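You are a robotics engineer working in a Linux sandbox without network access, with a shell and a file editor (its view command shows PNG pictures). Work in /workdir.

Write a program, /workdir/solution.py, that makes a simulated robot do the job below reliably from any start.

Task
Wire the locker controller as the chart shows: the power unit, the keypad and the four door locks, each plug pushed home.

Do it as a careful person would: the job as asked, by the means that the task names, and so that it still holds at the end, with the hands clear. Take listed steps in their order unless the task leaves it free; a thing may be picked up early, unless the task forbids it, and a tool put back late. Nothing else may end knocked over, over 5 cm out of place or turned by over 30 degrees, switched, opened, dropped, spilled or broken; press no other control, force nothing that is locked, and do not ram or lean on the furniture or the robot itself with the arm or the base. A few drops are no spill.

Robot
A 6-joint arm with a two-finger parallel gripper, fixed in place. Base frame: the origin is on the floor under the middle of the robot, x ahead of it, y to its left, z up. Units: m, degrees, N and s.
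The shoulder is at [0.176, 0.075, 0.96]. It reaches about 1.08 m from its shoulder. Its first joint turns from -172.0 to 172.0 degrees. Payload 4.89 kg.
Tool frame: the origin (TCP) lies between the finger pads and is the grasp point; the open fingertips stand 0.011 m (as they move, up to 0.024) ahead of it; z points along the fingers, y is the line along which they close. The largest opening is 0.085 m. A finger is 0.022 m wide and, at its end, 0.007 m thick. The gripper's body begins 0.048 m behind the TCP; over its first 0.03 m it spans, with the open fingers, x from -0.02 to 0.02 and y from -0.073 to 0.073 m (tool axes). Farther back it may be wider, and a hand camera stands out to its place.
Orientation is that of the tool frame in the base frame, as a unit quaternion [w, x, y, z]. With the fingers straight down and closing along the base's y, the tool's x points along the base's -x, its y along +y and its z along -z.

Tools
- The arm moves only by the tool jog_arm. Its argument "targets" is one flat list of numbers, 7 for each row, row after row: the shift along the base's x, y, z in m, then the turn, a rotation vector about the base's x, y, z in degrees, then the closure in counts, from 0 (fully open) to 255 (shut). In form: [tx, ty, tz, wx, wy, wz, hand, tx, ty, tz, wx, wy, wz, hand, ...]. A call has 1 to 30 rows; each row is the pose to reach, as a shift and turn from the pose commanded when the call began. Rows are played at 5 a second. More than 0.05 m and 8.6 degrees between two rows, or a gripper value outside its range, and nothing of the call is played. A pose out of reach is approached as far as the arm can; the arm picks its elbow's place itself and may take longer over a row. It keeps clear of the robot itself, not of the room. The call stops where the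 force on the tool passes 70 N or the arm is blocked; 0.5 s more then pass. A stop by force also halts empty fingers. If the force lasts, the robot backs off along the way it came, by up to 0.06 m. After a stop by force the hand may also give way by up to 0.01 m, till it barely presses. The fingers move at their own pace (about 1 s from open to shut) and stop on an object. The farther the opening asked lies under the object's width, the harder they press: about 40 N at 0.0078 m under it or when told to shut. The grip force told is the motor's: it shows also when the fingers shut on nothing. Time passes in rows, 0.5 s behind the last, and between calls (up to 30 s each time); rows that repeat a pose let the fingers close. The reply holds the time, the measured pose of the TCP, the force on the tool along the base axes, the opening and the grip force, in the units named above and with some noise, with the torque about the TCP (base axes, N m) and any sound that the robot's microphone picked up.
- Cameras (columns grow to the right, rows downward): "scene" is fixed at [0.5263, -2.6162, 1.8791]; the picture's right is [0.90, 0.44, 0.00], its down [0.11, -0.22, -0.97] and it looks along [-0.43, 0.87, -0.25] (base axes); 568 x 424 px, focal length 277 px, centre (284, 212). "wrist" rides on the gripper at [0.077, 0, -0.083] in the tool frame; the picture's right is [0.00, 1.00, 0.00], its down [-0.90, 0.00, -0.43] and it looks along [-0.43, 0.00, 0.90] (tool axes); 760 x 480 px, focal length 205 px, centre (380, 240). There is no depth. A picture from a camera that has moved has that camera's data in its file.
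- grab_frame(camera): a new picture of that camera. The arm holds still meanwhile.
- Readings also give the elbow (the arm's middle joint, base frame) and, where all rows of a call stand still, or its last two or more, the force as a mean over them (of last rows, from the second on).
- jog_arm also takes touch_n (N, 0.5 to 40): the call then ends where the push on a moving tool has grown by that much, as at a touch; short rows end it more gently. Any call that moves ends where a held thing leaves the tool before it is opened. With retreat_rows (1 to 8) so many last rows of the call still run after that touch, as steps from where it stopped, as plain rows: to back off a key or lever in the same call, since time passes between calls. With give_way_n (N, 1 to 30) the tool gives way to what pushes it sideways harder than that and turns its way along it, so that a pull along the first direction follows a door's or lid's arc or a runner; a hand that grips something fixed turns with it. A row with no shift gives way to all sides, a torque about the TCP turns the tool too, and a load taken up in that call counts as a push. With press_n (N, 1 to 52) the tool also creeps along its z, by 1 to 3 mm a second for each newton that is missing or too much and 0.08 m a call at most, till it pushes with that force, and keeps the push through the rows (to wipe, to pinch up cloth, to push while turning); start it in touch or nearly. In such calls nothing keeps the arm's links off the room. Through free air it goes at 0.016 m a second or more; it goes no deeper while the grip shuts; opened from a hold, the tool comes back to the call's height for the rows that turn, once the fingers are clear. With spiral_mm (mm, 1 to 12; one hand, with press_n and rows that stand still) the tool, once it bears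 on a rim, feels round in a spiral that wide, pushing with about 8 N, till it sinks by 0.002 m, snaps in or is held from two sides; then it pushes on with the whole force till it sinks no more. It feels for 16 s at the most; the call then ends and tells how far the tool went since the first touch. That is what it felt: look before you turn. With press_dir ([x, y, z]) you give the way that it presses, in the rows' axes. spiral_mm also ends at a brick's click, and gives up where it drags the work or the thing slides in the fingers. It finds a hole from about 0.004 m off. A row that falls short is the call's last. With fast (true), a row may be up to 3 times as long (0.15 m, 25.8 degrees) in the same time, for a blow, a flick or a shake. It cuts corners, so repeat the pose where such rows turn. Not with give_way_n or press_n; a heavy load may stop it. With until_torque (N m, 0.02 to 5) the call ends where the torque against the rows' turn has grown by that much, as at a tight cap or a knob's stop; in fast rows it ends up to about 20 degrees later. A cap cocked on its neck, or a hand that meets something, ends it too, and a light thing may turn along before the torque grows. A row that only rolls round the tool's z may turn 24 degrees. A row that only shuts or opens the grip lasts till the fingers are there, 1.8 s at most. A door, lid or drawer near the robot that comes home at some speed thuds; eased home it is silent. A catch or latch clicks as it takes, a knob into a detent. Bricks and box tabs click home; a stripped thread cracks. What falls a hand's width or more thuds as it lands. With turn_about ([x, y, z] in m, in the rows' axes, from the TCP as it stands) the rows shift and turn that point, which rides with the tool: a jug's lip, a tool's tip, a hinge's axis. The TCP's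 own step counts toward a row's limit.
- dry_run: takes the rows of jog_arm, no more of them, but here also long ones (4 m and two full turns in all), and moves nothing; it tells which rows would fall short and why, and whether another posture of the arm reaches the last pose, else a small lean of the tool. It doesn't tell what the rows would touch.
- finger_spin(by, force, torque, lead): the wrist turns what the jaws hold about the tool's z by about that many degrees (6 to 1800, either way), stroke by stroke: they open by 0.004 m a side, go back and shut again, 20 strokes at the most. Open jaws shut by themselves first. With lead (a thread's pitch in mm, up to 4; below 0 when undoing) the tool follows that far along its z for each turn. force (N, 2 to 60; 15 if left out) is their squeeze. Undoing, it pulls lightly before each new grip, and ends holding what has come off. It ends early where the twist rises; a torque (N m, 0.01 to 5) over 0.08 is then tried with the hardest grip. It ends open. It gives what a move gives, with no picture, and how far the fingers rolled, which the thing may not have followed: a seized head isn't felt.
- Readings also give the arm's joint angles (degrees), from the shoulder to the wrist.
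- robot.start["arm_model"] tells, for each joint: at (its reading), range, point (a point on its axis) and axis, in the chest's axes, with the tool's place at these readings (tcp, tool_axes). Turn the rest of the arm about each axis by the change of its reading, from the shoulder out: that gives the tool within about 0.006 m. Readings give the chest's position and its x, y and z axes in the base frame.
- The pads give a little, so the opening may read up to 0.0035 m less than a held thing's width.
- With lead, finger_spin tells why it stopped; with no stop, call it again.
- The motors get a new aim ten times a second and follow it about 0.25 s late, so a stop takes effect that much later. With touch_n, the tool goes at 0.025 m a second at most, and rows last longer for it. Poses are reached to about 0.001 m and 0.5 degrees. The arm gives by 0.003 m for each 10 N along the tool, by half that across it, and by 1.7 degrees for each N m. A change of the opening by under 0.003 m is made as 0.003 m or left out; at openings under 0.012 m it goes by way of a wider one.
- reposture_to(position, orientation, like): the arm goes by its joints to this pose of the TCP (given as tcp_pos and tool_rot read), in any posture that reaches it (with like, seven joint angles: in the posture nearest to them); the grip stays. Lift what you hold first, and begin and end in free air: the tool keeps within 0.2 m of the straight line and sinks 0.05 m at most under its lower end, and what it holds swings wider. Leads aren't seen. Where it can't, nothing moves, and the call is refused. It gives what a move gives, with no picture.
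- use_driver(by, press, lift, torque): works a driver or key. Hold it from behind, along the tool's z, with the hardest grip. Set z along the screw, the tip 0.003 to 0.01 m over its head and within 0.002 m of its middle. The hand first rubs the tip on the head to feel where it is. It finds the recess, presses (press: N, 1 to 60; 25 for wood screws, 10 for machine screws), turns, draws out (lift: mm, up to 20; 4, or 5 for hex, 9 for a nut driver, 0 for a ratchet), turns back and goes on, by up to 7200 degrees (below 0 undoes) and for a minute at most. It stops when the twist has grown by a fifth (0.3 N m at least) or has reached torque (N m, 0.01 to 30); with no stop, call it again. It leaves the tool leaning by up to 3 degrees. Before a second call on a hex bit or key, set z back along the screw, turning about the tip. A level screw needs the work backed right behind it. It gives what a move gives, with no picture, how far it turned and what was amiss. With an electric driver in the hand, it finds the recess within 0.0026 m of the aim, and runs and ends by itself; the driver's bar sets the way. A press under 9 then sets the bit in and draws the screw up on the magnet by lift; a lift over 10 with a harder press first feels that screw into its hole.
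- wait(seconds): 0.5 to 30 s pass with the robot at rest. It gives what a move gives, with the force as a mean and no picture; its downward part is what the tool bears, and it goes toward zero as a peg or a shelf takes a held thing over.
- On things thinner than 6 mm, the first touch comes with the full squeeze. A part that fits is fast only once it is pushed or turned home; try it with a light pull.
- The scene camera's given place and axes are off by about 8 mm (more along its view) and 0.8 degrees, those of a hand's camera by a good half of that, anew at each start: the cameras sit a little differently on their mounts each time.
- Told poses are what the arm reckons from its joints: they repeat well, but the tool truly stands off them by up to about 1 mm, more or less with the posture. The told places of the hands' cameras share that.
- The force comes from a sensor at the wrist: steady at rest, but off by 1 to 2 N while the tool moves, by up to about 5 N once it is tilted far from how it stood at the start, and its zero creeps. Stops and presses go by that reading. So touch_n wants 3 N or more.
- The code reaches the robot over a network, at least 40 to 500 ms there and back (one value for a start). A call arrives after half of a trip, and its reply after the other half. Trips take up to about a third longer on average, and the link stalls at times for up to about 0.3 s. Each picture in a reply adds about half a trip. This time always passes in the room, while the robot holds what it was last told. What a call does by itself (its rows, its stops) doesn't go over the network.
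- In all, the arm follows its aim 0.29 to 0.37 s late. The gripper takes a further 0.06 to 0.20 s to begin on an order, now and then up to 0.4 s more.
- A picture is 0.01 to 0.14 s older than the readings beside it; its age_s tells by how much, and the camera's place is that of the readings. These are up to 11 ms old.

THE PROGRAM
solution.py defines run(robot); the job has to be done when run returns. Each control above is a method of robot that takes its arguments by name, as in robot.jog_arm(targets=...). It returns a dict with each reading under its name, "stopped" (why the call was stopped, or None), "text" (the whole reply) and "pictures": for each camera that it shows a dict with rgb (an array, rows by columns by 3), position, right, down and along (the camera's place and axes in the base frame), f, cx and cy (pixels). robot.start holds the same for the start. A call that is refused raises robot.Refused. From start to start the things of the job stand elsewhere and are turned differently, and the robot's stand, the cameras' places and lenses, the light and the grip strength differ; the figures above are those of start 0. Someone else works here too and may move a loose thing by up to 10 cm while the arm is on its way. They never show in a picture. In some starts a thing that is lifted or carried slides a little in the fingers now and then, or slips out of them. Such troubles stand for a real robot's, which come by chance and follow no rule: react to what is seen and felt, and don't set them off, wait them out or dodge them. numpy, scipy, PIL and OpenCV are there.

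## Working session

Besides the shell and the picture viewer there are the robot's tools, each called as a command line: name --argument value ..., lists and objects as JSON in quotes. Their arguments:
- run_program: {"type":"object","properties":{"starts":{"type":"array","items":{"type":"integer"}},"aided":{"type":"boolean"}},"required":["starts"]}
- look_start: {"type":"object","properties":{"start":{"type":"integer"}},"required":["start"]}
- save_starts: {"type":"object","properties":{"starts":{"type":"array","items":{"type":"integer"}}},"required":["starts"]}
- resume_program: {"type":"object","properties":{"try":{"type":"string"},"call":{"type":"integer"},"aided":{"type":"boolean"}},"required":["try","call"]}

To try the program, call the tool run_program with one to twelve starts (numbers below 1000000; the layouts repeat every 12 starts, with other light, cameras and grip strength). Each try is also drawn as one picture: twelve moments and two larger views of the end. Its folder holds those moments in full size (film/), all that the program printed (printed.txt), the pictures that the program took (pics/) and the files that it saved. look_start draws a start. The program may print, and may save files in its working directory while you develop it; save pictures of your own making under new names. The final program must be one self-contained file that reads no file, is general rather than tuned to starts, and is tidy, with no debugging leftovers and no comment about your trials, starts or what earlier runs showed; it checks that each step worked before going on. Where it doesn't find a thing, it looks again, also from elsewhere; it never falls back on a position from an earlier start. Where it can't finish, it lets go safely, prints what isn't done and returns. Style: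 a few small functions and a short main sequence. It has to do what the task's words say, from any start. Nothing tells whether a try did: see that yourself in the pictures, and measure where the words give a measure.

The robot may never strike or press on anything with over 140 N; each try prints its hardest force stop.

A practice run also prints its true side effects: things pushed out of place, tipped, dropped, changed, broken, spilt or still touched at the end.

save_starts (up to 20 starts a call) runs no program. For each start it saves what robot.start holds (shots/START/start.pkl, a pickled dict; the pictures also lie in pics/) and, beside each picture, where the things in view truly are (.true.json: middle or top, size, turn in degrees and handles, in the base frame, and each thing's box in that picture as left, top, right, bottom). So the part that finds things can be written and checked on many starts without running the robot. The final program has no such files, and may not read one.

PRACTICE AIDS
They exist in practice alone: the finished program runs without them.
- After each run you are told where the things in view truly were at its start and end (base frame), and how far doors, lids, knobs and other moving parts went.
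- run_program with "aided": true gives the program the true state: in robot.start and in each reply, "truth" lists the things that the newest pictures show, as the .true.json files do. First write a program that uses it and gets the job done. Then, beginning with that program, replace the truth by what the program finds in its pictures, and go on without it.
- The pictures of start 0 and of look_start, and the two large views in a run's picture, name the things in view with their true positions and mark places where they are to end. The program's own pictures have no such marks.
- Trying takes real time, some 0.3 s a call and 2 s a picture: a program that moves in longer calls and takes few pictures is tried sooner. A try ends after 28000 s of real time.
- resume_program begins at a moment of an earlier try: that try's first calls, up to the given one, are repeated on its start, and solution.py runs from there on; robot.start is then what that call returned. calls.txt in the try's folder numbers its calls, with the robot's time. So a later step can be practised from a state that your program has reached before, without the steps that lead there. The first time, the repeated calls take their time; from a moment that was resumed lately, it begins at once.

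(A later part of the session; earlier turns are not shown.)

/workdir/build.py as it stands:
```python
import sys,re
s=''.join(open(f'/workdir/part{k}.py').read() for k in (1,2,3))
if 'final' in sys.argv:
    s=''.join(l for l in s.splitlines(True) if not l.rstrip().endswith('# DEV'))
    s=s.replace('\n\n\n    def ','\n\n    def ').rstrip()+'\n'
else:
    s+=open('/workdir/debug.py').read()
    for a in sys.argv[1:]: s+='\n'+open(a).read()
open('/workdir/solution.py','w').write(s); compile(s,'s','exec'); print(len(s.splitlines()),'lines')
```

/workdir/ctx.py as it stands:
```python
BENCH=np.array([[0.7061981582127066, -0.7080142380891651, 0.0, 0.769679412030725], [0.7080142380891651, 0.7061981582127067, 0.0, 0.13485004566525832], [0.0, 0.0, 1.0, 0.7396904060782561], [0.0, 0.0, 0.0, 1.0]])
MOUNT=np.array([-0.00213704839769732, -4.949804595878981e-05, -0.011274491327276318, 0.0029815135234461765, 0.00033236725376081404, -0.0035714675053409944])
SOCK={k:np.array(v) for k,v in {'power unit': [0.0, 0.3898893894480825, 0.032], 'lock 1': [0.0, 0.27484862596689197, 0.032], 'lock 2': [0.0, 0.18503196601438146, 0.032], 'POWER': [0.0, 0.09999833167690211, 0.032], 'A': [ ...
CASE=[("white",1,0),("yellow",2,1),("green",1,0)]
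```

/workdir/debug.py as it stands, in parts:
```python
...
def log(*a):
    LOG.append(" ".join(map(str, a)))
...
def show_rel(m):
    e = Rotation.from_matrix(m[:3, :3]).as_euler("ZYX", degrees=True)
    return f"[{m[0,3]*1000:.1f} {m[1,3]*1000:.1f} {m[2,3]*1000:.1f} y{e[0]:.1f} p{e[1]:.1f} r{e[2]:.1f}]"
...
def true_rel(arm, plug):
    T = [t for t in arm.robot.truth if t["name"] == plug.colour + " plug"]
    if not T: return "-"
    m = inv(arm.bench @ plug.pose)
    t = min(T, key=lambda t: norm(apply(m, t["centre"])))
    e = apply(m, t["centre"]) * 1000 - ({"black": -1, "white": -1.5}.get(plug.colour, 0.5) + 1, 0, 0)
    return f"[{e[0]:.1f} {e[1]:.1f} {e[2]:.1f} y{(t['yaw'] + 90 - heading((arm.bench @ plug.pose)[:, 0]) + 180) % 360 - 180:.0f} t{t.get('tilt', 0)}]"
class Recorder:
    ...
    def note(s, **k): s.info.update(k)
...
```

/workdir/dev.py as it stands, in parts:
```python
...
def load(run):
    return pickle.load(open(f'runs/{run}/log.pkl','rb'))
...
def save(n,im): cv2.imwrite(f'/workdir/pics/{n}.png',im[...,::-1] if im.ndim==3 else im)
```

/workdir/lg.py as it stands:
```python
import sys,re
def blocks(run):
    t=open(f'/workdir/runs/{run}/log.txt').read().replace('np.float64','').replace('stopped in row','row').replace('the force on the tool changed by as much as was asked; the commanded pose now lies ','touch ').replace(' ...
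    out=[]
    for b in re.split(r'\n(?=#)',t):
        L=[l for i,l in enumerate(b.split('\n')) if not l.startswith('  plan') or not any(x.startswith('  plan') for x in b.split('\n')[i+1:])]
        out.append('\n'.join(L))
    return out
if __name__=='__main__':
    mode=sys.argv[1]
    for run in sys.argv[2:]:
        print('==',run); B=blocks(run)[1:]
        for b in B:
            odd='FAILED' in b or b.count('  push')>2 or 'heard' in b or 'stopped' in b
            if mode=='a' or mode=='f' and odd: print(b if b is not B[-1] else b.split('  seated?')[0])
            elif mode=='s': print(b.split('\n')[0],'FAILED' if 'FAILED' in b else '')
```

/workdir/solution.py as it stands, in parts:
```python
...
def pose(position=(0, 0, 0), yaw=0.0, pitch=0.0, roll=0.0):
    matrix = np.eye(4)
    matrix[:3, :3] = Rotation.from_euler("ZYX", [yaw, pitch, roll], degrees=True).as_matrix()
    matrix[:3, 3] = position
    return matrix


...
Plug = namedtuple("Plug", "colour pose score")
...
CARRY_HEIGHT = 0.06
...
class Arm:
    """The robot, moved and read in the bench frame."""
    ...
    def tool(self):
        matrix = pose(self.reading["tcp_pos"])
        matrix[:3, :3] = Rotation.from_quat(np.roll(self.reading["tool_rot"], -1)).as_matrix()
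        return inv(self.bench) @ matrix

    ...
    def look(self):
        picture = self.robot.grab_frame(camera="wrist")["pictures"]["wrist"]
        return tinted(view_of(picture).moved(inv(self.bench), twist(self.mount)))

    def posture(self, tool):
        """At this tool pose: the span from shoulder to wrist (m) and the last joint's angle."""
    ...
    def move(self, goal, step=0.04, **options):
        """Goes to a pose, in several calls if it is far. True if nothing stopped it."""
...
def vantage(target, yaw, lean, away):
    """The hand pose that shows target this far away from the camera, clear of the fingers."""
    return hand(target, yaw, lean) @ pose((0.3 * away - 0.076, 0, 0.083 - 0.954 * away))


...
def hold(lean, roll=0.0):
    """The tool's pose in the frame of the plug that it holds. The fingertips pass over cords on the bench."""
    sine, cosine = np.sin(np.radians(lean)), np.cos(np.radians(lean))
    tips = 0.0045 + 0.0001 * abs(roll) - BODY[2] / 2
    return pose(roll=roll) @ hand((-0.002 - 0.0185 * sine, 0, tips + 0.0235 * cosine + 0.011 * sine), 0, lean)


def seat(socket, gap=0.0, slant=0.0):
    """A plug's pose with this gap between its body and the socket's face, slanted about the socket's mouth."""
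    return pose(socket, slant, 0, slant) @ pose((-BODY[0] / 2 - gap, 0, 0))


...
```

View /workdir/pics/m1.png

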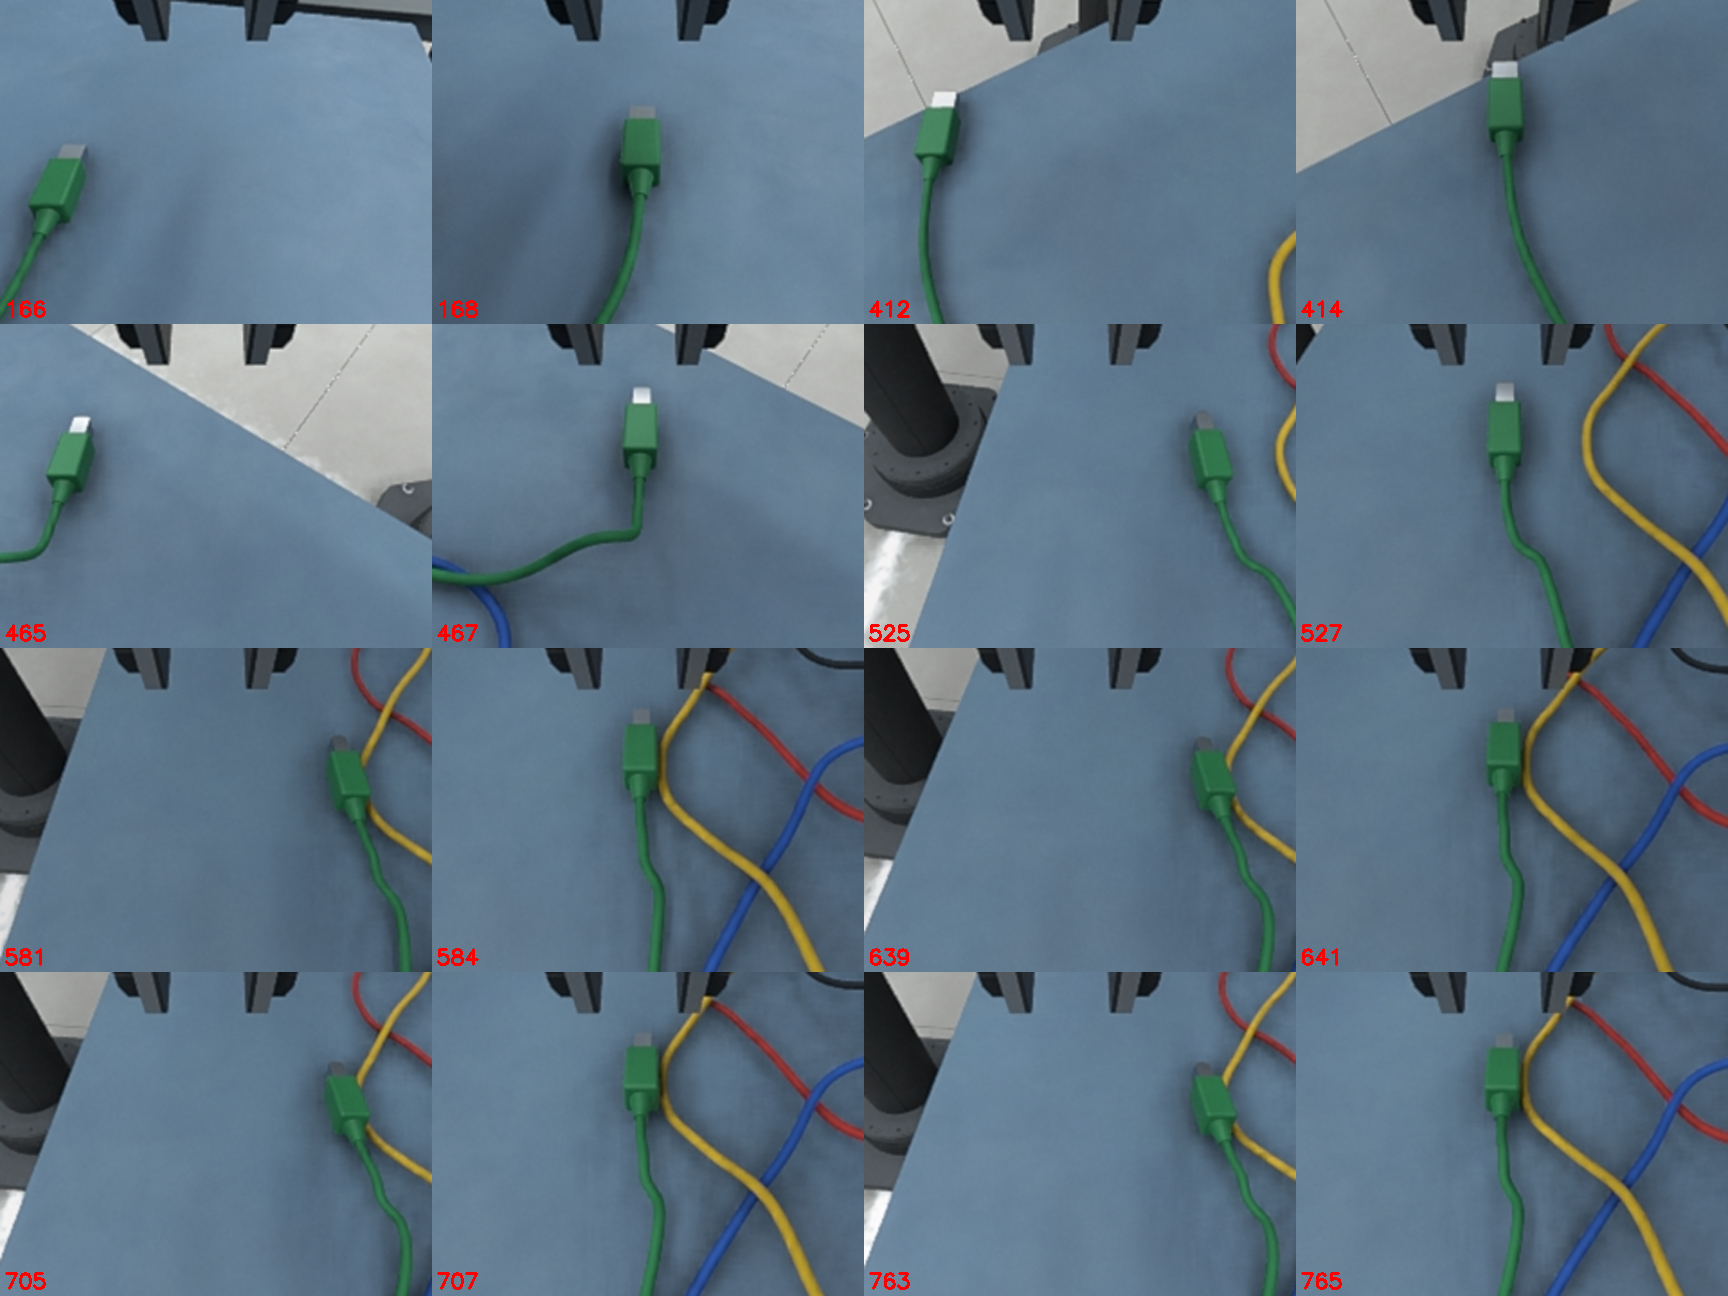

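```bash
cd /workdir && ls -t *.py | head -40; echo; cat mkctx.py; ls runs | sed 's/_start.*//' | uniq -c | tail -24 | tr '\n' ' '; grep -n -c . runs/057_start518410/calls.txt; awk '/grab_frame/{n++; if (n>=88 && n<=104) print n, $0}' runs/057_start518410/calls.txt
```

```text
tiles.py
seq.py
solution_056.py
solution.py
part3.py
t26.py
part2.py
ctx.py
x15.py
x14.py
x13.py
x12.py
x11.py
x10.py
x9.py
part3_v10.py
x8.py
x7.py
wshots.py
mshots.py
part2_v9.py
part3_v9.py
solution_036.py
verify4.py
verify3.py
verify2.py
verify.py
part3_v8.py
t25.py
x6.py
x5.py
part3_v7.py
part1.py
t24.py
t23.py
part3_v6.py
part1_v5.py
x4.py
t22.py
t21.py

import pickle,numpy as np,sys
R=pickle.load(open(f'runs/{sys.argv[1]}/rec.pkl','rb'))
open('ctx.py','w').write(f"BENCH=np.array({R['bench'].tolist()})\nMOUNT=np.array({R['mount'].tolist()})\nSOCK={{k:np.array(v) for k,v in {({k:v.tolist() for k,v in R['sockets'].items()})}.items()}}\n")
     12 034      12 035      12 036       2 037       1 038       1 039       1 040       1 041       1 042       1 043       1 044       4 045       4 046       1 047       1 048       1 049       1 050       1 051       1 052       1 053      12 054      12 055      12 056      12 057 2499
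88 337 792.0 s grab_frame
89 351 835.7 s grab_frame
90 353 839.5 s grab_frame
91 355 844.3 s grab_frame
92 357 848.1 s grab_frame
93 361 859.0 s grab_frame
94 363 861.3 s grab_frame
95 403 968.2 s grab_frame
96 405 972.0 s grab_frame
97 407 976.0 s grab_frame
98 411 985.2 s grab_frame
99 413 987.5 s grab_frame
100 462 1112.4 s grab_frame
101 464 1116.1 s grab_frame
102 466 1119.8 s grab_frame
103 469 1126.9 s grab_frame
104 471 1129.2 s grab_frame
```

```bash
cd /workdir && for f in x7 x8 x9 x10 x11 x12 x13 x14 x15; do echo "== $f"; cat $f.py; done | cut -c1-220; grep -n -A14 "def roll_over\|def tip_over\|def turn_over" part3_v10.py part3_v9.py | cut -c1-160
```

```text
== x7
def turn_lead(arm, other, socket, grasp):
    side = np.sign(socket[1] - other[1])
    way = pose((-0.14, np.clip(other[1], -0.25, 0.25) - 0.04 * side, 0), 90 * side)
    for along, height, roll in ((0, 0.37, 80), (0.25, 0.16, 80), (0.36, 0.06, 70)):
        arm.move(way @ pose((along, 0, height), roll=-side * roll) @ hold(10), touch_n=12)
        log("  at", show_rel(arm.tool() @ inv(grasp)), arm.force().round(1))
    arm.grip(OPEN)
    arm.move(way @ pose((0.39, 0, 0.06)) @ hold(10))
    let_go(arm, OPEN)

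def overview(arm):
    arm.move(vantage((-0.06, -0.3, 0), 0, 0, 0.28))
    arm.look()

def run(robot):
    robot = Recorder(robot)
    arm = Arm(robot); arm.bench, arm.mount = BENCH, MOUNT
    try:
        robot.note(bench=arm.bench, mount=arm.mount, sockets=SOCK)
        plug = scan(arm, {"white": 2})["white"][-1]
        held = pick_up(arm, plug, SOCK["keypad"], [], 1)
        turn_lead(arm, SOCK["KEYS"], SOCK["keypad"], held[0])
        overview(arm)
        home = 0
        for name, k in (("KEYS", 0), ("keypad", -1)):
            plug = scan(arm, {"white": 2 - home})["white"][k]
            held = pick_up(arm, plug, SOCK[name], [], 1)
            if held: home = deliver(arm, "white", SOCK[name], None, 0, *held)
            overview(arm)
    finally:
        robot.save()
== x8
def overview(arm):
    arm.move(vantage((-0.06, 0, 0), 0, 0, 0.30))
    arm.look()

real_wire = wire
def wire(arm, job):
    """Practice only: first lays two leads on their sides."""
    for name in ("keypad", "power unit"):
        log("# upset", name, "False")
        held = pick_up(arm, plugs_for(arm, job)[name], job.sockets[name], [], 1)
        if held:
            log("  ok", roll_over(arm, np.sign(job.sockets[name][1])), arm.reading["stopped"], show_rel(arm.tool()))
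            let_go(arm, OPEN)
        overview(arm)
    real_wire(arm, job)
    overview(arm)
== x9
def flip(arm, anchor, side, roll):
    way = pose((-0.04, anchor[1], 0.06), 110 * side)
    grasp = pose(roll=-side * roll) @ hold(10)
    if arm.move(way @ pose((0.28, 0, 0)) @ grasp, touch_n=12):
        arm.move(way @ pose((0.42, 0, 0)) @ grasp, step=0.002, touch_n=3.5)
    log("  flip at", show_rel(inv(way) @ arm.tool() @ inv(grasp)), arm.force().round(1))
    arm.grip(OPEN)
    arm.move(arm.tool() @ inv(grasp) @ pose((0.04, 0, 0)) @ hold(10))

def overview(arm, y):
    arm.move(vantage((-0.06, y, 0), 0, 0, 0.30))
    arm.look()

def wire(arm, job):
    lock = "lock 1"
    for name, anchored in ((lock, False), ("keypad", True)):
        other = job.partner[name]
        if anchored:
            log("# seat", other)
            if fill(arm, job, other, plugs_for(arm, job)[other]): job.seated.add(other)
        side = np.sign(job.sockets[name][1] - job.sockets[other][1])
        for k in range(5):
            colour = job.leads[name]
            found = scan(arm, {colour: 1 if other in job.seated else 2})[colour]
            if not found: break
            log("# flip", name, k, other in job.seated)
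            held = pick_up(arm, found[0 if side > 0 else -1], job.sockets[name], [], 1)
            if held:
                flip(arm, job.sockets[other], side, 75)
                let_go(arm, OPEN)
            overview(arm, 0.25 * side)
== x10
def flip(arm, anchor, side, roll, grasp, height=0.06):
    way = pose((-0.04, anchor[1], height), 110 * side)
    grasp = pose(roll=-side * roll) @ grasp
    if arm.move(way @ pose((0.28, 0, 0)) @ grasp, touch_n=12):
        arm.move(way @ pose((0.42, 0, 0)) @ grasp, step=0.002, touch_n=3.5)
    log("  flip at", roll, show_rel(inv(way) @ arm.tool() @ inv(grasp)), arm.force().round(1))
    arm.look()
    arm.grip(OPEN)
    arm.move(arm.tool() @ inv(grasp) @ pose((0.04, 0, 0)) @ hold(10))

def overview(arm, y):
    arm.move(vantage((-0.06, y, 0), 0, 0, 0.26))
    arm.look()

def run(robot):
    robot = Recorder(robot)
    arm = Arm(robot); arm.bench, arm.mount = BENCH, MOUNT
    colour, name, other = CASE
    side = np.sign(SOCK[name][1] - SOCK[other][1])
    mid = SOCK[other][1] + 0.17 * side
    try:
        robot.note(bench=arm.bench, mount=arm.mount, sockets=SOCK)
        overview(arm, mid)
        for roll in (0, 0, -35, 35, 75, 0):
            found = scan(arm, {colour: 1})[colour]
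            log("# flip", name, roll)
            held = pick_up(arm, found[0], SOCK[name], [], 1)
            if held:
                if arm.reading["opening"] > 0.0156:
                    log("  home", insert(arm, colour, held[0], SOCK[name])); let_go(arm); overview(arm, mid); break
                flip(arm, SOCK[other], side, roll, held[0])
                let_go(arm, OPEN)
            overview(arm, mid)
    finally:
        robot.save()
== x11
def tip_over(arm, spot, grasp, roll):
    put_down(arm, spot, grasp)
    arm.grip(AJAR)
    high = pose((0, 0, 0.0055)) @ hold(0)
    arm.settle(spot @ high); log("  high", arm.grip(SHUT))
    tool = spot @ pose(roll=-np.sign(spot[1, 0]) * roll) @ high
    arm.shift((0, 0, 0.015))
    arm.move(pose((0, 0, 0.02)) @ tool, touch_n=12)
    arm.move(tool, step=0.002, touch_n=5)
    log("  low", show_rel(inv(spot) @ arm.tool() @ inv(high)), round(clearance(arm.tool(), []), 4), arm.force().round(1))
    arm.shift((0, 0, 0.002))
    log("  open", arm.grip(198))
    arm.look()
    arm.shift(-0.03 * arm.tool()[:3, 2] * (1, 1, 0), step=0.005, touch_n=12)
    arm.look()
    arm.move(pose((0, 0, 0.1)) @ spot @ hold(10) if arm.shift((0, 0, 0.05)) else arm.tool())

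def overview(arm, y):
    arm.move(vantage((-0.06, y, 0), 0, 0, 0.26))
    arm.look()

def run(robot):
    robot = Recorder(robot)
    arm = Arm(robot); arm.bench, arm.mount = BENCH, MOUNT
    colour, name, other = CASE
    side = np.sign(SOCK[name][1] - SOCK[other][1])
    mid = SOCK[other][1] + 0.17 * side
    try:
        robot.note(bench=arm.bench, mount=arm.mount, sockets=SOCK)
        overview(arm, mid)
        for roll in (60, 65, 70, 60):
            found = scan(arm, {colour: 1})[colour]
            log("# flip", name, roll)
            held = pick_up(arm, found[0], SOCK[name], [], 1)
            if held:
                if arm.reading["opening"] > 0.0156:
                    log("  home", insert(arm, colour, held[0], SOCK[name])); let_go(arm); overview(arm, mid); break
                tip_over(arm, held[1], held[0], roll)
            overview(arm, mid)
    finally:
        robot.save()
== x12
def turn_lead(arm, other, socket, grasp):
    side = np.sign(socket[1] - other[1])
    y = np.clip(other[1], -0.25, 0.25) - 0.04 * side
    for along, height, yaw in ((0, 0.37, 0), (0.25, 0.16, 0), (0.32, 0.065, 25)):
        arm.move(pose((-0.09, y + along * side, height), -side * yaw) @ grasp, touch_n=12)
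        log("  at", show_rel(arm.tool() @ inv(grasp)), arm.force().round(1))
        arm.look()
    let_go(arm, OPEN)

def overview(arm):
    arm.move(vantage((-0.06, -0.3, 0), 0, 0, 0.28))
    arm.look()

def run(robot):
    robot = Recorder(robot)
    arm = Arm(robot); arm.bench, arm.mount = BENCH, MOUNT
    try:
        robot.note(bench=arm.bench, mount=arm.mount, sockets=SOCK)
        overview(arm)
        for name, other, k in (("keypad", "KEYS", -1),) * 3 + (("KEYS", "keypad", 0),) * 4:
            log("#", name)
            plug = scan(arm, {"white": 2})["white"][k]
            held = pick_up(arm, plug, SOCK[name], [], 1)
            if held: turn_lead(arm, SOCK[other], SOCK[name], held[0])
            overview(arm)
    finally:
        robot.save()
== x13
def turn_lead(arm, other, side, grasp):
    for along, height, yaw in ((0.08, 0.28, 0), (0.22, 0.16, 0), (0.27, 0.065, 25)):
        arm.move(pose((-0.09, other[1] + along * side, height), -side * yaw) @ grasp, touch_n=6)
        log("  at", show_rel(arm.tool() @ inv(grasp)), arm.force().round(1))
    let_go(arm, OPEN)

def overview(arm, y):
    arm.move(vantage((-0.06, y, 0), 0, 0, 0.26))
    arm.look()

def run(robot):
    robot = Recorder(robot)
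    arm = Arm(robot); arm.bench, arm.mount = BENCH, MOUNT
    colour, name, other = CASE
    side = np.sign(SOCK[name][1] - SOCK[other][1])
    mid = SOCK[other][1] + 0.17 * side
    try:
        robot.note(bench=arm.bench, mount=arm.mount, sockets=SOCK)
        overview(arm, mid)
        for _ in range(4):
            found = scan(arm, {colour: 1})[colour]
            log("# flip", name)
            held = pick_up(arm, found[0], SOCK[name], [], 1)
            if held:
                if arm.reading["opening"] > 0.0156:
                    log("  home", insert(arm, colour, held[0], SOCK[name])); let_go(arm); overview(arm, mid); break
                turn_lead(arm, SOCK[other], side, held[0])
            overview(arm, mid)
    finally:
        robot.save()
== x14
def flip(arm, anchor, side, grasp):
    way = pose((-0.04, anchor[1], 0.06), 110 * side)
    if arm.move(way @ pose((0.28, 0, 0)) @ grasp, touch_n=12):
        arm.move(way @ pose((0.42, 0, 0)) @ grasp, step=0.002, touch_n=3.5)
    let_go(arm, OPEN)

def turn_lead(arm, other, side, grasp):
    for along, height, yaw in ((0.08, 0.28, 0), (0.22, 0.16, 0), (0.27, 0.065, 25)):
        arm.move(pose((-0.09, other[1] + along * side, height), -side * yaw) @ grasp, touch_n=6)
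        log("  at", show_rel(arm.tool() @ inv(grasp)), arm.force().round(1))
    let_go(arm, OPEN)

def overview(arm, y):
    arm.move(vantage((-0.06, y, 0), 0, 0, 0.26))
    arm.look()

def run(robot):
    robot = Recorder(robot)
    arm = Arm(robot); arm.bench, arm.mount = BENCH, MOUNT
    colour, name, other = CASE
    side = np.sign(SOCK[name][1] - SOCK[other][1])
    mid = SOCK[other][1] + 0.17 * side
    try:
        robot.note(bench=arm.bench, mount=arm.mount, sockets=SOCK)
        overview(arm, mid)
        for n in range(9):
            found = scan(arm, {colour: 1})[colour]
            log("# flip", name)
            held = pick_up(arm, found[0], SOCK[name], [], 1)
            if held:
                if arm.reading["opening"] > 0.0155:
                    if insert(arm, colour, held[0], SOCK[name]): log("  home"); let_go(arm); overview(arm, mid); break
                (flip if n % 2 else turn_lead)(arm, SOCK[other], side, held[0])
            overview(arm, mid)
    finally:
        robot.save()
== x15
def overview(arm, y):
    arm.move(vantage((-0.08, y, 0), 0, 0, 0.24))
    return arm.look()

def run(robot):
    robot = Recorder(robot)
    arm = Arm(robot); arm.bench, arm.mount = BENCH, MOUNT
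    try:
        robot.note(bench=arm.bench, mount=arm.mount, sockets=SOCK)
        for colour, n, k in CASE:
            plug = scan(arm, {colour: n})[colour][k]
            log("#", show(plug))
            slide_out(arm, plug, overview(arm, plug.pose[1, 3]))
            overview(arm, plug.pose[1, 3])
    finally:
        robot.save()
part3_v10.py:357:def roll_over(arm, side):
part3_v10.py-358-    """Lifts a loose lead by its held plug and lays it down a quarter turn round. False if it snags."""
part3_v10.py-359-    log("  roll over", side)  # DEV
part3_v10.py-360-    way = pose((-0.14, 0, 0), 90 * side)
part3_v10.py-361-    for along, height, roll in ((-0.18, 0.37, 80), (0.07, 0.16, 80), (0.18, 0.06, 70)):
part3_v10.py-362-        if not arm.move(way @ pose((along, 0, height), roll=-side * roll) @ hold(10), touch_n=12):
part3_v10.py-363-            return False
part3_v10.py-364-    arm.grip(OPEN)
part3_v10.py-365-    arm.move(way @ pose((0.21, 0, 0.06)) @ hold(10))
part3_v10.py-366-    return True
part3_v10.py-367-
part3_v10.py-368-
part3_v10.py-369-def drag_out(arm, colour, place):
part3_v10.py-370-    """Pulls a plug that is hard to get at into the open, by a free stretch of its cord."""
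part3_v10.py-371-    arm.move(vantage((np.clip(place[0], -0.14, -0.08), place[1], 0), 0, 0, 0.24))
```

```bash
cd /workdir && for r in runs/047* runs/048* runs/049* runs/050* runs/051* runs/052*; do echo "== $r"; grep -v -E "^  (plan|look|take)" $r/log.txt | cut -c1-150 | grep -E "^#|width|lifted|home|low|flip at|high|open" | tr '\n' ';' | sed 's/  */ /g' | cut -c1-1300; echo; done; cat > x16.py <<'EOF'
MOST_FAILURES = 2
EOF
python3 build.py x16.py
```

```text
== runs/047_start207
# flip keypad 0; width 0.0147 [0.2 0.4 0.2]; lifted 0.0147; flip at 0 [366.3 0.1 0.7 y-0.1 p-0.2 r-0.2] [ 1.2 2.9 -0.6];# flip keypad 0; width 0.016 [ 0.1 -0.1 -0.1]; lifted 0.016; home True;

== runs/048_start200
# flip KEYS 0; width 0.0153 [-0.2 0.1 1.1]; lifted 0.0153; flip at 0 [366.7 -0.1 -0.7 y0.0 p0.2 r-0.2] [ 1. -4. -0.1];# flip KEYS 0; width 0.0147 [-0.5 0.6 1.5]; lifted 0.0147; flip at 0 [365.5 0.1 -0.5 y-0.4 p-0.1 r-0.1] [ 1.1 -2.9 0. ];# flip KEYS -35; width 0.0147 [ 0.7 -0.6 0.9]; lifted 0.0147; flip at -35 [366.3 0.1 0.0 y-0.3 p0.1 r-0.2] [ 1.8 -2. -0.7];# flip KEYS 35; width 0.0153 [ 0.2 -0.5 0.4]; lifted 0.0153; flip at 35 [366.3 -0.6 0.6 y-0.3 p0.1 r-0.0] [-0.1 -4.4 0.2];# flip KEYS 75; width 0.0147 [ 0.1 -0.8 0.4]; lifted 0.0147; flip at 75 [367.6 0.4 -0.4 y-0.3 p-0.3 r0.2] [-1.1 -4.7 -0.4];# flip KEYS 0; width 0.0153 [-0.1 -0.5 0.5]; lifted 0.0147; flip at 0 [367.1 -0.0 -0.6 y0.2 p0.3 r0.1] [ 1.5 -3.3 -0.5];

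== runs/049_start200
# flip KEYS 60; width 0.0147 [-0.1 -0.2 0.7]; lifted 0.0147; high 0.0156; low [0.4 -0.7 17.8 y-0.2 p0.1 r-52.5] 0.0128 [-2.1 -0.9 0.3]; open 0.0192;# flip KEYS 65; width 0.0147 [ 0.6 -0.5 0.9]; lifted 0.0147; high 0.0156; low [0.1 -2.1 17.8 y0.4 p0.0 r-52.4] 0.0129 [-2.1 -0.3 0.6]; open 0.0192;# flip KEYS 70; width 0.0153 [-0.4 0. 1.2]; lifted 0.0147; high 0.0159; low [-0.1 -1.8 17.0 y0.0 p-0.3 r-52.3] 0.012 [-1.3 -1.1 0.7]; open 0.0192;# flip KEYS 60; width 0.0147 [0.4 0.4 0.4]; lifted 0.0147; high 0.0156; low [0.1 -0.7 18.2 y-0.0 p-0.2 r-52.3] 0.0133 [-2.7 -0.8 -0.2]; open 0.0192;

== runs/050_start73107
# keypad; width 0.0148 [0.7 0. 3.4]; lifted 0.0148;# keypad; width 0.0159 [0.7 0. 2.8]; lifted 0.0159;# keypad; width 0.0159 [ 0.4 -1.5 5.9]; lifted 0.0159;# KEYS; width 0.0 [-1.1 -0.4 0.4]; width 0.0019 [-0.2 -0.4 0.1];# KEYS; width 0.0159 [-1.2 -0.1 0.1]; lifted 0.0159;# KEYS; width 0.0152 [0.1 0.3 1.6]; lifted 0.0148;# KEYS; width 0.0159 [-0.8 -0.3 0.3]; lifted 0.0159;

== runs/051_start200
# flip KEYS; width 0.0153 [ 0.3 -0. 0.2]; lifted 0.0153;# flip KEYS; width 0.0156 [-0.6 0.1 0.2]; lifted 0.0156;# flip KEYS; width 0.0147 [-0.5 0.2 0.8]; lifted 0.0147;# flip KEYS; width 0.0153 [ 0.3 -0.6 1.1]; lifted 0.0153;

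== runs/052_start200
# flip KEYS; width 0.0153 [-0.3 0. 0.2]; lifted 0.0153;# flip KEYS; width 0.0156 [0.3 0.7 1.4]; lifted 0.0156;# flip KEYS; width 0.0147 [ 0.6 -0.1 0.8]; lifted 0.0147;# flip KEYS; width 0.0147 [0.8 0.3 0.7]; lifted 0.0147;# flip KEYS; width 0.0147 [ 0.6 -0.1 0.5]; lifted 0.0147;# flip KEYS; width 0.0147 [ 0.4 -0.4 0.5]; lifted 0.0147;# flip KEYS; width 0.0147 [ 0.6 -0.3 0.6]; lifted 0.0147;# flip KEYS; width 0.0147 [-0.7 -0.7 0.7]; lifted 0.0147;# flip KEYS; width 0.0147 [-0.6 -1. 1. ]; lifted 0.0147;

1060 lines
```

run_program --starts '[518410,310]' --aided true

```text
start 518410: the program ran to its end; ended at 946 s after 420 calls; force stops 0; side effects: none; picture: runs/058_start518410/film.png
truly, at the start (base frame, m): black lead middle [0.549, 0.37, 0.743]; black plug middle [0.42, 0.503, 0.747], turned 44.0 degrees; black plug middle [0.677, 0.235, 0.747], turned -136.0 degrees; white lead middle [0.842, -0.005, 0.743]; white plug middle [0.722, 0.135, 0.747], turned 40.0 degrees; white plug middle [0.962, -0.147, 0.747], turned -140.0 degrees; red lead middle [0.492, 0.305, 0.743]; red plug middle [0.359, 0.438, 0.747], turned 45.0 degrees; red plug middle [0.623, 0.172, 0.747], turned -135.0 degrees; yellow lead middle [0.401, 0.214, 0.743]; yellow plug middle [0.528, 0.077, 0.747], turned -137.0 degrees; green lead middle [0.908, -0.089, 0.745]; green plug middle [0.736, -0.008, 0.747], turned 57.0 degrees; green plug middle [1.051, -0.211, 0.747], turned -123.0 degrees; blue lead middle [0.816, -0.072, 0.743]; blue plug middle [0.707, 0.08, 0.747], turned 35.0 degrees
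truly, at the end (base frame, m): white lead middle [0.893, -0.02, 0.758]; white plug middle [0.831, 0.124, 0.772], turned -45.0 degrees; white plug middle [1.036, -0.081, 0.772], turned -45.0 degrees; red lead middle [0.603, 0.245, 0.756]; red plug middle [0.748, 0.21, 0.772], turned -45.0 degrees; yellow lead middle [0.66, 0.182, 0.759]; yellow plug middle [0.804, 0.154, 0.772], turned -45.0 degrees; green lead middle [0.825, 0.069, 0.757]; green plug middle [0.776, 0.182, 0.772], turned -45.0 degrees; green plug middle [0.956, 0.002, 0.772], turned -46.0 degrees; blue lead middle [0.748, 0.095, 0.756]; blue plug middle [0.72, 0.238, 0.772], turned -45.0 degrees; blue plug middle [0.893, 0.065, 0.772], turned -45.0 degrees
failures 0
All twelve plugs are home.

start 310: the program ran to its end; ended at 1033 s after 416 calls; force stops 0; side effects: none; picture: runs/058_start310/film.png
truly, at the start (base frame, m): black lead middle [0.549, 0.37, 0.743]; black plug middle [0.677, 0.235, 0.747], turned -136.0 degrees; white lead middle [0.842, -0.005, 0.743]; white plug middle [0.722, 0.135, 0.747], turned 40.0 degrees; white plug middle [0.962, -0.147, 0.747], turned -140.0 degrees; red lead middle [0.492, 0.305, 0.743]; red plug middle [0.623, 0.172, 0.747], turned -135.0 degrees; yellow lead middle [0.401, 0.214, 0.743]; yellow plug middle [0.528, 0.077, 0.747], turned -137.0 degrees; green lead middle [0.908, -0.089, 0.745]; green plug middle [0.736, -0.008, 0.747], turned 57.0 degrees; green plug middle [1.051, -0.211, 0.747], turned -123.0 degrees; blue lead middle [0.816, -0.072, 0.743]; blue plug middle [0.707, 0.08, 0.747], turned 35.0 degrees; blue plug middle [0.924, -0.226, 0.747], turned -145.0 degrees
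truly, at the end (base frame, m): black plug middle [0.69, 0.266, 0.772], turned -45.0 degrees; white lead middle [0.893, -0.02, 0.756]; white plug middle [0.831, 0.124, 0.772], turned -44.0 degrees; white plug middle [1.036, -0.081, 0.772], turned -46.0 degrees; red lead middle [0.603, 0.245, 0.756]; red plug middle [0.748, 0.21, 0.772], turned -45.0 degrees; yellow lead middle [0.66, 0.182, 0.759]; yellow plug middle [0.804, 0.154, 0.772], turned -45.0 degrees; green lead middle [0.827, 0.07, 0.757]; green plug middle [0.776, 0.182, 0.772], turned -45.0 degrees; green plug middle [0.956, 0.002, 0.772], turned -45.0 degrees; blue lead middle [0.748, 0.095, 0.756]; blue plug middle [0.72, 0.238, 0.772], turned -45.0 degrees; blue plug middle [0.893, 0.065, 0.772], turned -45.0 degrees
failures 0
All twelve plugs are home.
```

```bash
cd /workdir && for r in 058_start518410 058_start310; do python3 lg.py a $r | grep -A9 "^# C " | cut -c1-200; done; python3 - <<'EOF'
import re,glob
import numpy as np
# headings of plugs as taken, over the dev batches
for d in sorted(glob.glob('/workdir/runs/05[458]_start*')+glob.glob('/workdir/runs/03[0-4]_start*')):
    try: t=open(d+'/log.txt').read()
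    except: continue
    out=[]
    for b in re.split(r'\n(?=#)',t)[1:]:
        m=re.search(r'both (\w+)\((-?\d+),(-?\d+),(-?\d+)d',b)
        if m and abs(int(m[4]))>145: out.append(f"{b.split(chr(10))[0].split(m[1])[0][2:].strip()}:{m[2]},{m[3]},{m[4]}{'F' if 'FAILED' in b else ''}")
    if out: print(d.split('/')[-1], int(d.split('start')[1])%12, out)
EOF
```

```text
# C green(-267,-45,144d s0.88) call 343 of 2
  look ['green(-265,-45,143d s0.89)'] ['green(-266,-45,144d s0.90)']
  both green(-266,-44,144d s0.75) [-266.4 -44.4 0.0 y143.8] 0.0 truth [0.1 -0.0 -0.5 y0 t90]
  plan [ 0. 10.  0.]
  take [-0.2 0.1 -0.2 y0.4 p-0.3 r-0.1]
  width 0.0158 [-1.5 -0.2  0.4]
  lifted 0.0158
  standoff 0 0.0158 truth [-0.2 0.3 0.3 y-1 t90] [  0.57  -44.862]
  push [-0.1 -0.1 0.1 y-0.0 p0.5 r0.2] [-1.4 -0.3  0.3]  snap 22
  push [-0.1 -0.2 0.1 y0.1 p0.7 r0.1] [-4.7  1.1  1.2]  32
# C green(-266,-56,154d s0.95) call 338 of 2
  look ['green(-266,-56,152d s0.90)'] ['green(-266,-55,153d s0.96)']
  both green(-266,-56,153d s0.82) [-265.9 -55.5 0.0 y152.8] 0.0 truth [0.2 -0.2 -0.6 y0 t90]
  plan [ 0. 10.  0.]
  take [0.3 0.0 -0.4 y0.1 p-0.4 r-0.1]
  width 0.016 [-0.1 -0.2  1.9]
  lifted 0.016
  standoff 0 0.016 truth [0.4 -0.3 -0.2 y0 t90] [  0.57  -44.929]
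  push [-0.1 -0.1 -0.1 y-0.2 p0.6 r0.1] [ 0.1  1.  -1.3]  snap 22
  push [0.2 -0.1 -0.4 y-0.2 p0.6 r-0.1] [-0.3  1.1 -2.1]  32
030_start1047 3 ['B:-226,10,-152']
034_start63 3 ['B:-229,8,-151']
054_start73102 10 ['C:-256,-54,158']
054_start73107 3 ['B:-232,12,-154']
055_start73107 3 ['B:-231,13,-154']
058_start310 10 ['C:-266,-56,153']
```

```bash
cd /workdir && python3 mkctx.py 058_start518410 && sed -n 362,404p runs/057_start518410/calls.txt | tr '\n' ';' | sed 's/ s jog_arm//g' && cat > t27.py <<'EOF'
import re,glob,pickle,numpy as np
from solution import *
class R: start={}
for d in sorted(glob.glob('runs/05[458]_start*')):
    t=open(d+'/log.txt').read(); rec=pickle.load(open(d+'/rec.pkl','rb'))
    arm=Arm(R); arm.bench=rec['bench']; S=rec['sockets']
    P={'power unit':'POWER','keypad':'KEYS','lock 1':'B','lock 2':'D','lock 3':'A','lock 4':'C'}; P.update({v:k for k,v in P.items()})
    out=[]
    for b in re.split(r'\n(?=#)',t)[1:]:
        m=re.search(r'both (\w+)\((-?\d+),(-?\d+),(-?\d+)d',b)
        if not m: continue
        name=b.split('\n')[0].split(m[1]+'(')[0][2:].strip()
        side=np.sign(S[name][1]-S[P[name]][1])
        p=pose((int(m[2])/1e3,int(m[3])/1e3,0.0075),int(m[4]))
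        swing=(int(m[4])-90*side+180)%360-180+90*side
        first,last=(arm.posture(e@hold(10))[1] for e in (p,seat(S[name])))
        if abs(last-first-swing)>180: out.append(f'WRONG {name} h{m[4]} {first:.0f}>{last:.0f}')
        elif abs(first)>170: out.append(f'dead {name} h{m[4]} {first:.0f}>{last:.0f}')
    st=[]
    for name in S:
        side=np.sign(S[name][1]-S[P[name]][1]); way=pose((-0.04,S[P[name]][1],CARRY_HEIGHT),110*side)
        a=[arm.posture(way@pose((k,0,0))@hold(10))[1] for k in (0.28,0.42)]
        if any(x*side>0 for x in a): st.append(f'{name}:{a[0]:.0f},{a[1]:.0f}')
    print(d[5:],int(d.split('start')[1])%12,out,'| straighten wraps',st if d[5:8]=='054' else '')
EOF
echo; python3 t27.py
cat > x17.py <<'EOF'
def overview(arm, y):
    arm.move(vantage((-0.06, y, 0), 0, 0, 0.26))
    arm.look()

def run(robot):
    robot = Recorder(robot)
    arm = Arm(robot); arm.bench, arm.mount = BENCH, MOUNT
    try:
        robot.note(bench=arm.bench, mount=arm.mount, sockets=SOCK)
        arm.look()
        grasp = hold(10)
        log("at", show_rel(inv(seat(SOCK["C"])) @ arm.tool() @ inv(grasp)), arm.reading["opening"], true_rel(arm, Plug("green", arm.tool() @ inv(grasp), 1)))
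        log([t for t in robot.truth if t["name"] == "green plug"])
    finally:
        robot.save()
EOF
python3 build.py ctx.py x17.py
```

```text
362 861.0;363 861.3 s grab_frame;364 863.8;365 867.5;366 869.2;367 870.9;368 872.5;369 874.7;370 876.9;371 880.4;372 887.3;373 891.4;374 894.0;375 895.6;376 897.2;377 900.6;378 902.4;379 904.0;380 905.6;381 909.3;382 911.3;383 912.9;384 914.5;385 916.1;386 919.5;387 921.5;388 923.1;389 924.7;390 926.3;391 930.4;392 933.4;393 936.4;394 938.6;395 941.1;396 947.7;397 951.7;398 955.1;399 957.3;400 959.5;401 964.5;402 967.9;403 968.2 s grab_frame;404 971.7;
054_start73100 8 [] | straighten wraps []
054_start73101 9 [] | straighten wraps []
054_start73102 10 ['WRONG C h158 145>-44'] | straighten wraps []
054_start73103 11 [] | straighten wraps []
054_start73104 0 ['dead A h118 -172>-42'] | straighten wraps []
054_start73105 1 [] | straighten wraps []
054_start73106 2 [] | straighten wraps []
054_start73107 3 [] | straighten wraps []
054_start73108 4 [] | straighten wraps []
054_start73109 5 [] | straighten wraps []
054_start73110 6 [] | straighten wraps []
054_start73111 7 [] | straighten wraps []
055_start400 4 [] | straighten wraps 
055_start401 5 [] | straighten wraps 
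055_start402 6 [] | straighten wraps 
055_start403 7 [] | straighten wraps 
055_start405 9 [] | straighten wraps 
055_start406 10 ['WRONG C h142 160>-44'] | straighten wraps 
055_start407 11 [] | straighten wraps 
055_start408 0 ['dead A h120 -174>-42'] | straighten wraps 
055_start410 2 [] | straighten wraps 
055_start73100 8 [] | straighten wraps 
055_start73105 1 [] | straighten wraps 
055_start73107 3 [] | straighten wraps 
058_start310 10 ['WRONG C h153 149>-44'] | straighten wraps 
058_start518410 10 ['WRONG C h144 158>-44'] | straighten wraps 
1078 lines
```

resume_program --try "057_start518410" --call 372 --aided true

```text
start 518410: the program ran to its end; ended at 888 s after 1 calls; force stops 0; side effects: bank green lead a is still touched; picture: runs/059_start518410/film.png
truly, at the start (base frame, m): black lead middle [0.549, 0.37, 0.743]; black plug middle [0.42, 0.503, 0.747], turned 44.0 degrees; black plug middle [0.677, 0.235, 0.747], turned -136.0 degrees; white lead middle [0.842, -0.005, 0.743]; white plug middle [0.722, 0.135, 0.747], turned 40.0 degrees; white plug middle [0.962, -0.147, 0.747], turned -140.0 degrees; red lead middle [0.492, 0.305, 0.743]; red plug middle [0.359, 0.438, 0.747], turned 45.0 degrees; red plug middle [0.623, 0.172, 0.747], turned -135.0 degrees; yellow lead middle [0.401, 0.214, 0.743]; yellow plug middle [0.528, 0.077, 0.747], turned -137.0 degrees; green lead middle [0.908, -0.089, 0.745]; green plug middle [0.736, -0.008, 0.747], turned 57.0 degrees; green plug middle [1.051, -0.211, 0.747], turned -123.0 degrees; blue lead middle [0.816, -0.072, 0.743]; blue plug middle [0.707, 0.08, 0.747], turned 35.0 degrees
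truly, at the end (base frame, m): black lead middle [0.545, 0.325, 0.76]; black plug middle [0.69, 0.266, 0.771], turned -45.0 degrees; white lead middle [0.892, -0.021, 0.758]; white plug middle [0.831, 0.124, 0.772], turned -44.0 degrees; white plug middle [1.036, -0.081, 0.772], turned -45.0 degrees; red lead middle [0.603, 0.246, 0.756]; red plug middle [0.748, 0.21, 0.772], turned -45.0 degrees; yellow lead middle [0.659, 0.182, 0.758]; yellow plug middle [0.804, 0.154, 0.771], turned -45.0 degrees; green lead middle [0.801, 0.053, 0.769]; green plug middle [0.718, 0.091, 0.802], turned -116.0 degrees; green plug middle [0.956, 0.002, 0.772], turned -45.0 degrees; blue lead middle [0.748, 0.095, 0.756]; blue plug middle [0.72, 0.238, 0.772], turned -45.0 degrees; wiring chart middle [0.86, 0.435, 0.873], turned -41.0 degrees
failures 0
```

```bash
cd /workdir && cat runs/059_start518410/log.txt; ls runs/059_start518410/pics; python3 - <<'EOF'
import pickle,cv2
R=pickle.load(open('/workdir/runs/059_start518410/rec.pkl','rb'))
s=R['shots'][0]; print(s['reading']['text'])
cv2.imwrite('/workdir/pics/m.png',cv2.resize(cv2.rotate(cv2.imdecode(s['pic']['rgb'],1)[...,::-1],cv2.ROTATE_180),None,fx=1.5,fy=1.5,interpolation=cv2.INTER_CUBIC))
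EOF
```

```text
at [-104.6 -21.8 29.5 y-70.7 p0.1 r-0.1] 0.0158 [0.3 0.2 0.5 y-0 t90]
[{'name': 'green plug', 'centre': [0.718, 0.091, 0.802], 'size': [0.016, 0.015, 0.051], 'yaw': -116.0, 'tilt': 90, 'foot_top_z': [0.794, 0.809]}, {'name': 'green plug', 'centre': [0.956, 0.002, 0.772], 'size': [0.016, 0.015, 0.051], 'yaw': -45.0, 'tilt': 90, 'foot_top_z': [0.764, 0.78]}]
426_wrist.json
426_wrist.png
clock: 887.3
tcp_pos: [0.7116, 0.0939, 0.8236]
tool_rot: [0.084, 0.222, 0.971, -0.02]
contact_force: [0.3, -2.4, 0.5]
mean force: [0.32, -2.14, 0.63]
torque: [0.33, 0.04, 0.06]
opening: 0.0158
finger_force: 34.4
joint angles: [-2.0, 32.6, 0.0, 101.3, 142.9, 94.0, 23.4]
elbow: [0.2893, -0.001, 1.318]
joints allow a turn about the tool's z of: [150.0, -190.0]
chest position: [0.0001, -0.0, 0.96]
chest axes: [[1.0, 0.0, 0.0], [0.0, 1.0, 0.0], [0.0, 0.0, 1.0]]
```

View /workdir/pics/m.png

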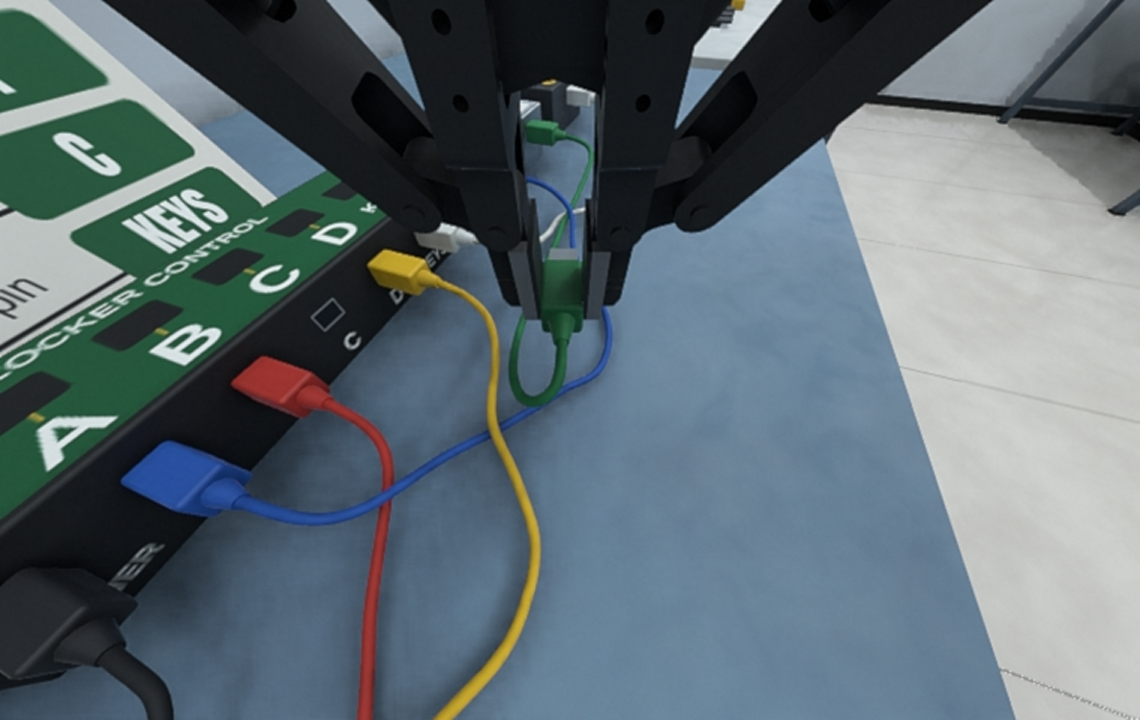

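```bash
cd /workdir && cat > x17.py <<'EOF'
def run(robot):
    robot = Recorder(robot)
    arm = Arm(robot); arm.bench, arm.mount = BENCH, MOUNT
    try:
        robot.note(bench=arm.bench, mount=arm.mount, sockets=SOCK)
        arm.look()
        grasp = hold(10)
        log("at", show_rel(inv(seat(SOCK["C"])) @ arm.tool() @ inv(grasp)), arm.reading["opening"], true_rel(arm, Plug("green", arm.tool() @ inv(grasp), 1)))
        log([t for t in robot.truth if t["name"] == "green plug"])
        log(arm.reading["text"])
    finally:
        robot.save()
EOF
python3 build.py ctx.py x17.py
```

```text
1075 lines
```

resume_program --try "057_start518410" --call 377 --aided true

```text
start 518410: the program ran to its end; ended at 902 s after 1 calls; force stops 0; side effects: bank green lead a is still touched; picture: runs/060_start518410/film.png
truly, at the start (base frame, m): black lead middle [0.549, 0.37, 0.743]; black plug middle [0.42, 0.503, 0.747], turned 44.0 degrees; black plug middle [0.677, 0.235, 0.747], turned -136.0 degrees; white lead middle [0.842, -0.005, 0.743]; white plug middle [0.722, 0.135, 0.747], turned 40.0 degrees; white plug middle [0.962, -0.147, 0.747], turned -140.0 degrees; red lead middle [0.492, 0.305, 0.743]; red plug middle [0.359, 0.438, 0.747], turned 45.0 degrees; red plug middle [0.623, 0.172, 0.747], turned -135.0 degrees; yellow lead middle [0.401, 0.214, 0.743]; yellow plug middle [0.528, 0.077, 0.747], turned -137.0 degrees; green lead middle [0.908, -0.089, 0.745]; green plug middle [0.736, -0.008, 0.747], turned 57.0 degrees; green plug middle [1.051, -0.211, 0.747], turned -123.0 degrees; blue lead middle [0.816, -0.072, 0.743]; blue plug middle [0.707, 0.08, 0.747], turned 35.0 degrees
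truly, at the end (base frame, m): black lead middle [0.545, 0.325, 0.76]; black plug middle [0.69, 0.266, 0.771], turned -45.0 degrees; white lead middle [0.892, -0.021, 0.759]; white plug middle [0.831, 0.124, 0.772], turned -44.0 degrees; red lead middle [0.603, 0.246, 0.755]; red plug middle [0.748, 0.21, 0.772], turned -45.0 degrees; yellow lead middle [0.662, 0.183, 0.755]; yellow plug middle [0.631, 0.327, 0.772], turned -45.0 degrees; yellow plug middle [0.804, 0.154, 0.772], turned -45.0 degrees; green lead middle [0.811, 0.053, 0.759]; green plug middle [0.775, 0.181, 0.772], turned -45.0 degrees; green plug middle [0.956, 0.002, 0.772], turned -46.0 degrees; blue lead middle [0.749, 0.095, 0.755]; blue plug middle [0.72, 0.238, 0.772], turned -45.0 degrees; blue plug middle [0.893, 0.065, 0.772], turned -45.0 degrees; wiring chart middle [0.86, 0.435, 0.873], turned -41.0 degrees
failures 0
```

resume_program --try "057_start518410" --call 393 --aided true

```text
start 518410: the program ran to its end; ended at 938 s after 1 calls; force stops 0; side effects: bank green lead a is still touched; picture: runs/061_start518410/film.png
truly, at the start (base frame, m): black lead middle [0.549, 0.37, 0.743]; black plug middle [0.42, 0.503, 0.747], turned 44.0 degrees; black plug middle [0.677, 0.235, 0.747], turned -136.0 degrees; white lead middle [0.842, -0.005, 0.743]; white plug middle [0.722, 0.135, 0.747], turned 40.0 degrees; white plug middle [0.962, -0.147, 0.747], turned -140.0 degrees; red lead middle [0.492, 0.305, 0.743]; red plug middle [0.359, 0.438, 0.747], turned 45.0 degrees; red plug middle [0.623, 0.172, 0.747], turned -135.0 degrees; yellow lead middle [0.401, 0.214, 0.743]; yellow plug middle [0.528, 0.077, 0.747], turned -137.0 degrees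; green lead middle [0.908, -0.089, 0.745]; green plug middle [0.736, -0.008, 0.747], turned 57.0 degrees; green plug middle [1.051, -0.211, 0.747], turned -123.0 degrees; blue lead middle [0.816, -0.072, 0.743]; blue plug middle [0.707, 0.08, 0.747], turned 35.0 degrees
truly, at the end (base frame, m): black lead middle [0.545, 0.325, 0.76]; black plug middle [0.69, 0.266, 0.771], turned -45.0 degrees; white lead middle [0.892, -0.021, 0.759]; white plug middle [0.831, 0.124, 0.772], turned -44.0 degrees; red lead middle [0.603, 0.246, 0.755]; red plug middle [0.748, 0.21, 0.772], turned -46.0 degrees; yellow lead middle [0.661, 0.182, 0.755]; yellow plug middle [0.631, 0.327, 0.772], turned -45.0 degrees; yellow plug middle [0.804, 0.154, 0.771], turned -45.0 degrees; green lead middle [0.812, 0.053, 0.76]; green plug middle [0.776, 0.182, 0.772], turned -45.0 degrees; blue lead middle [0.748, 0.095, 0.756]; blue plug middle [0.72, 0.238, 0.772], turned -45.0 degrees; blue plug middle [0.893, 0.065, 0.772], turned -46.0 degrees; wiring chart middle [0.86, 0.435, 0.873], turned -41.0 degrees
failures 0
```

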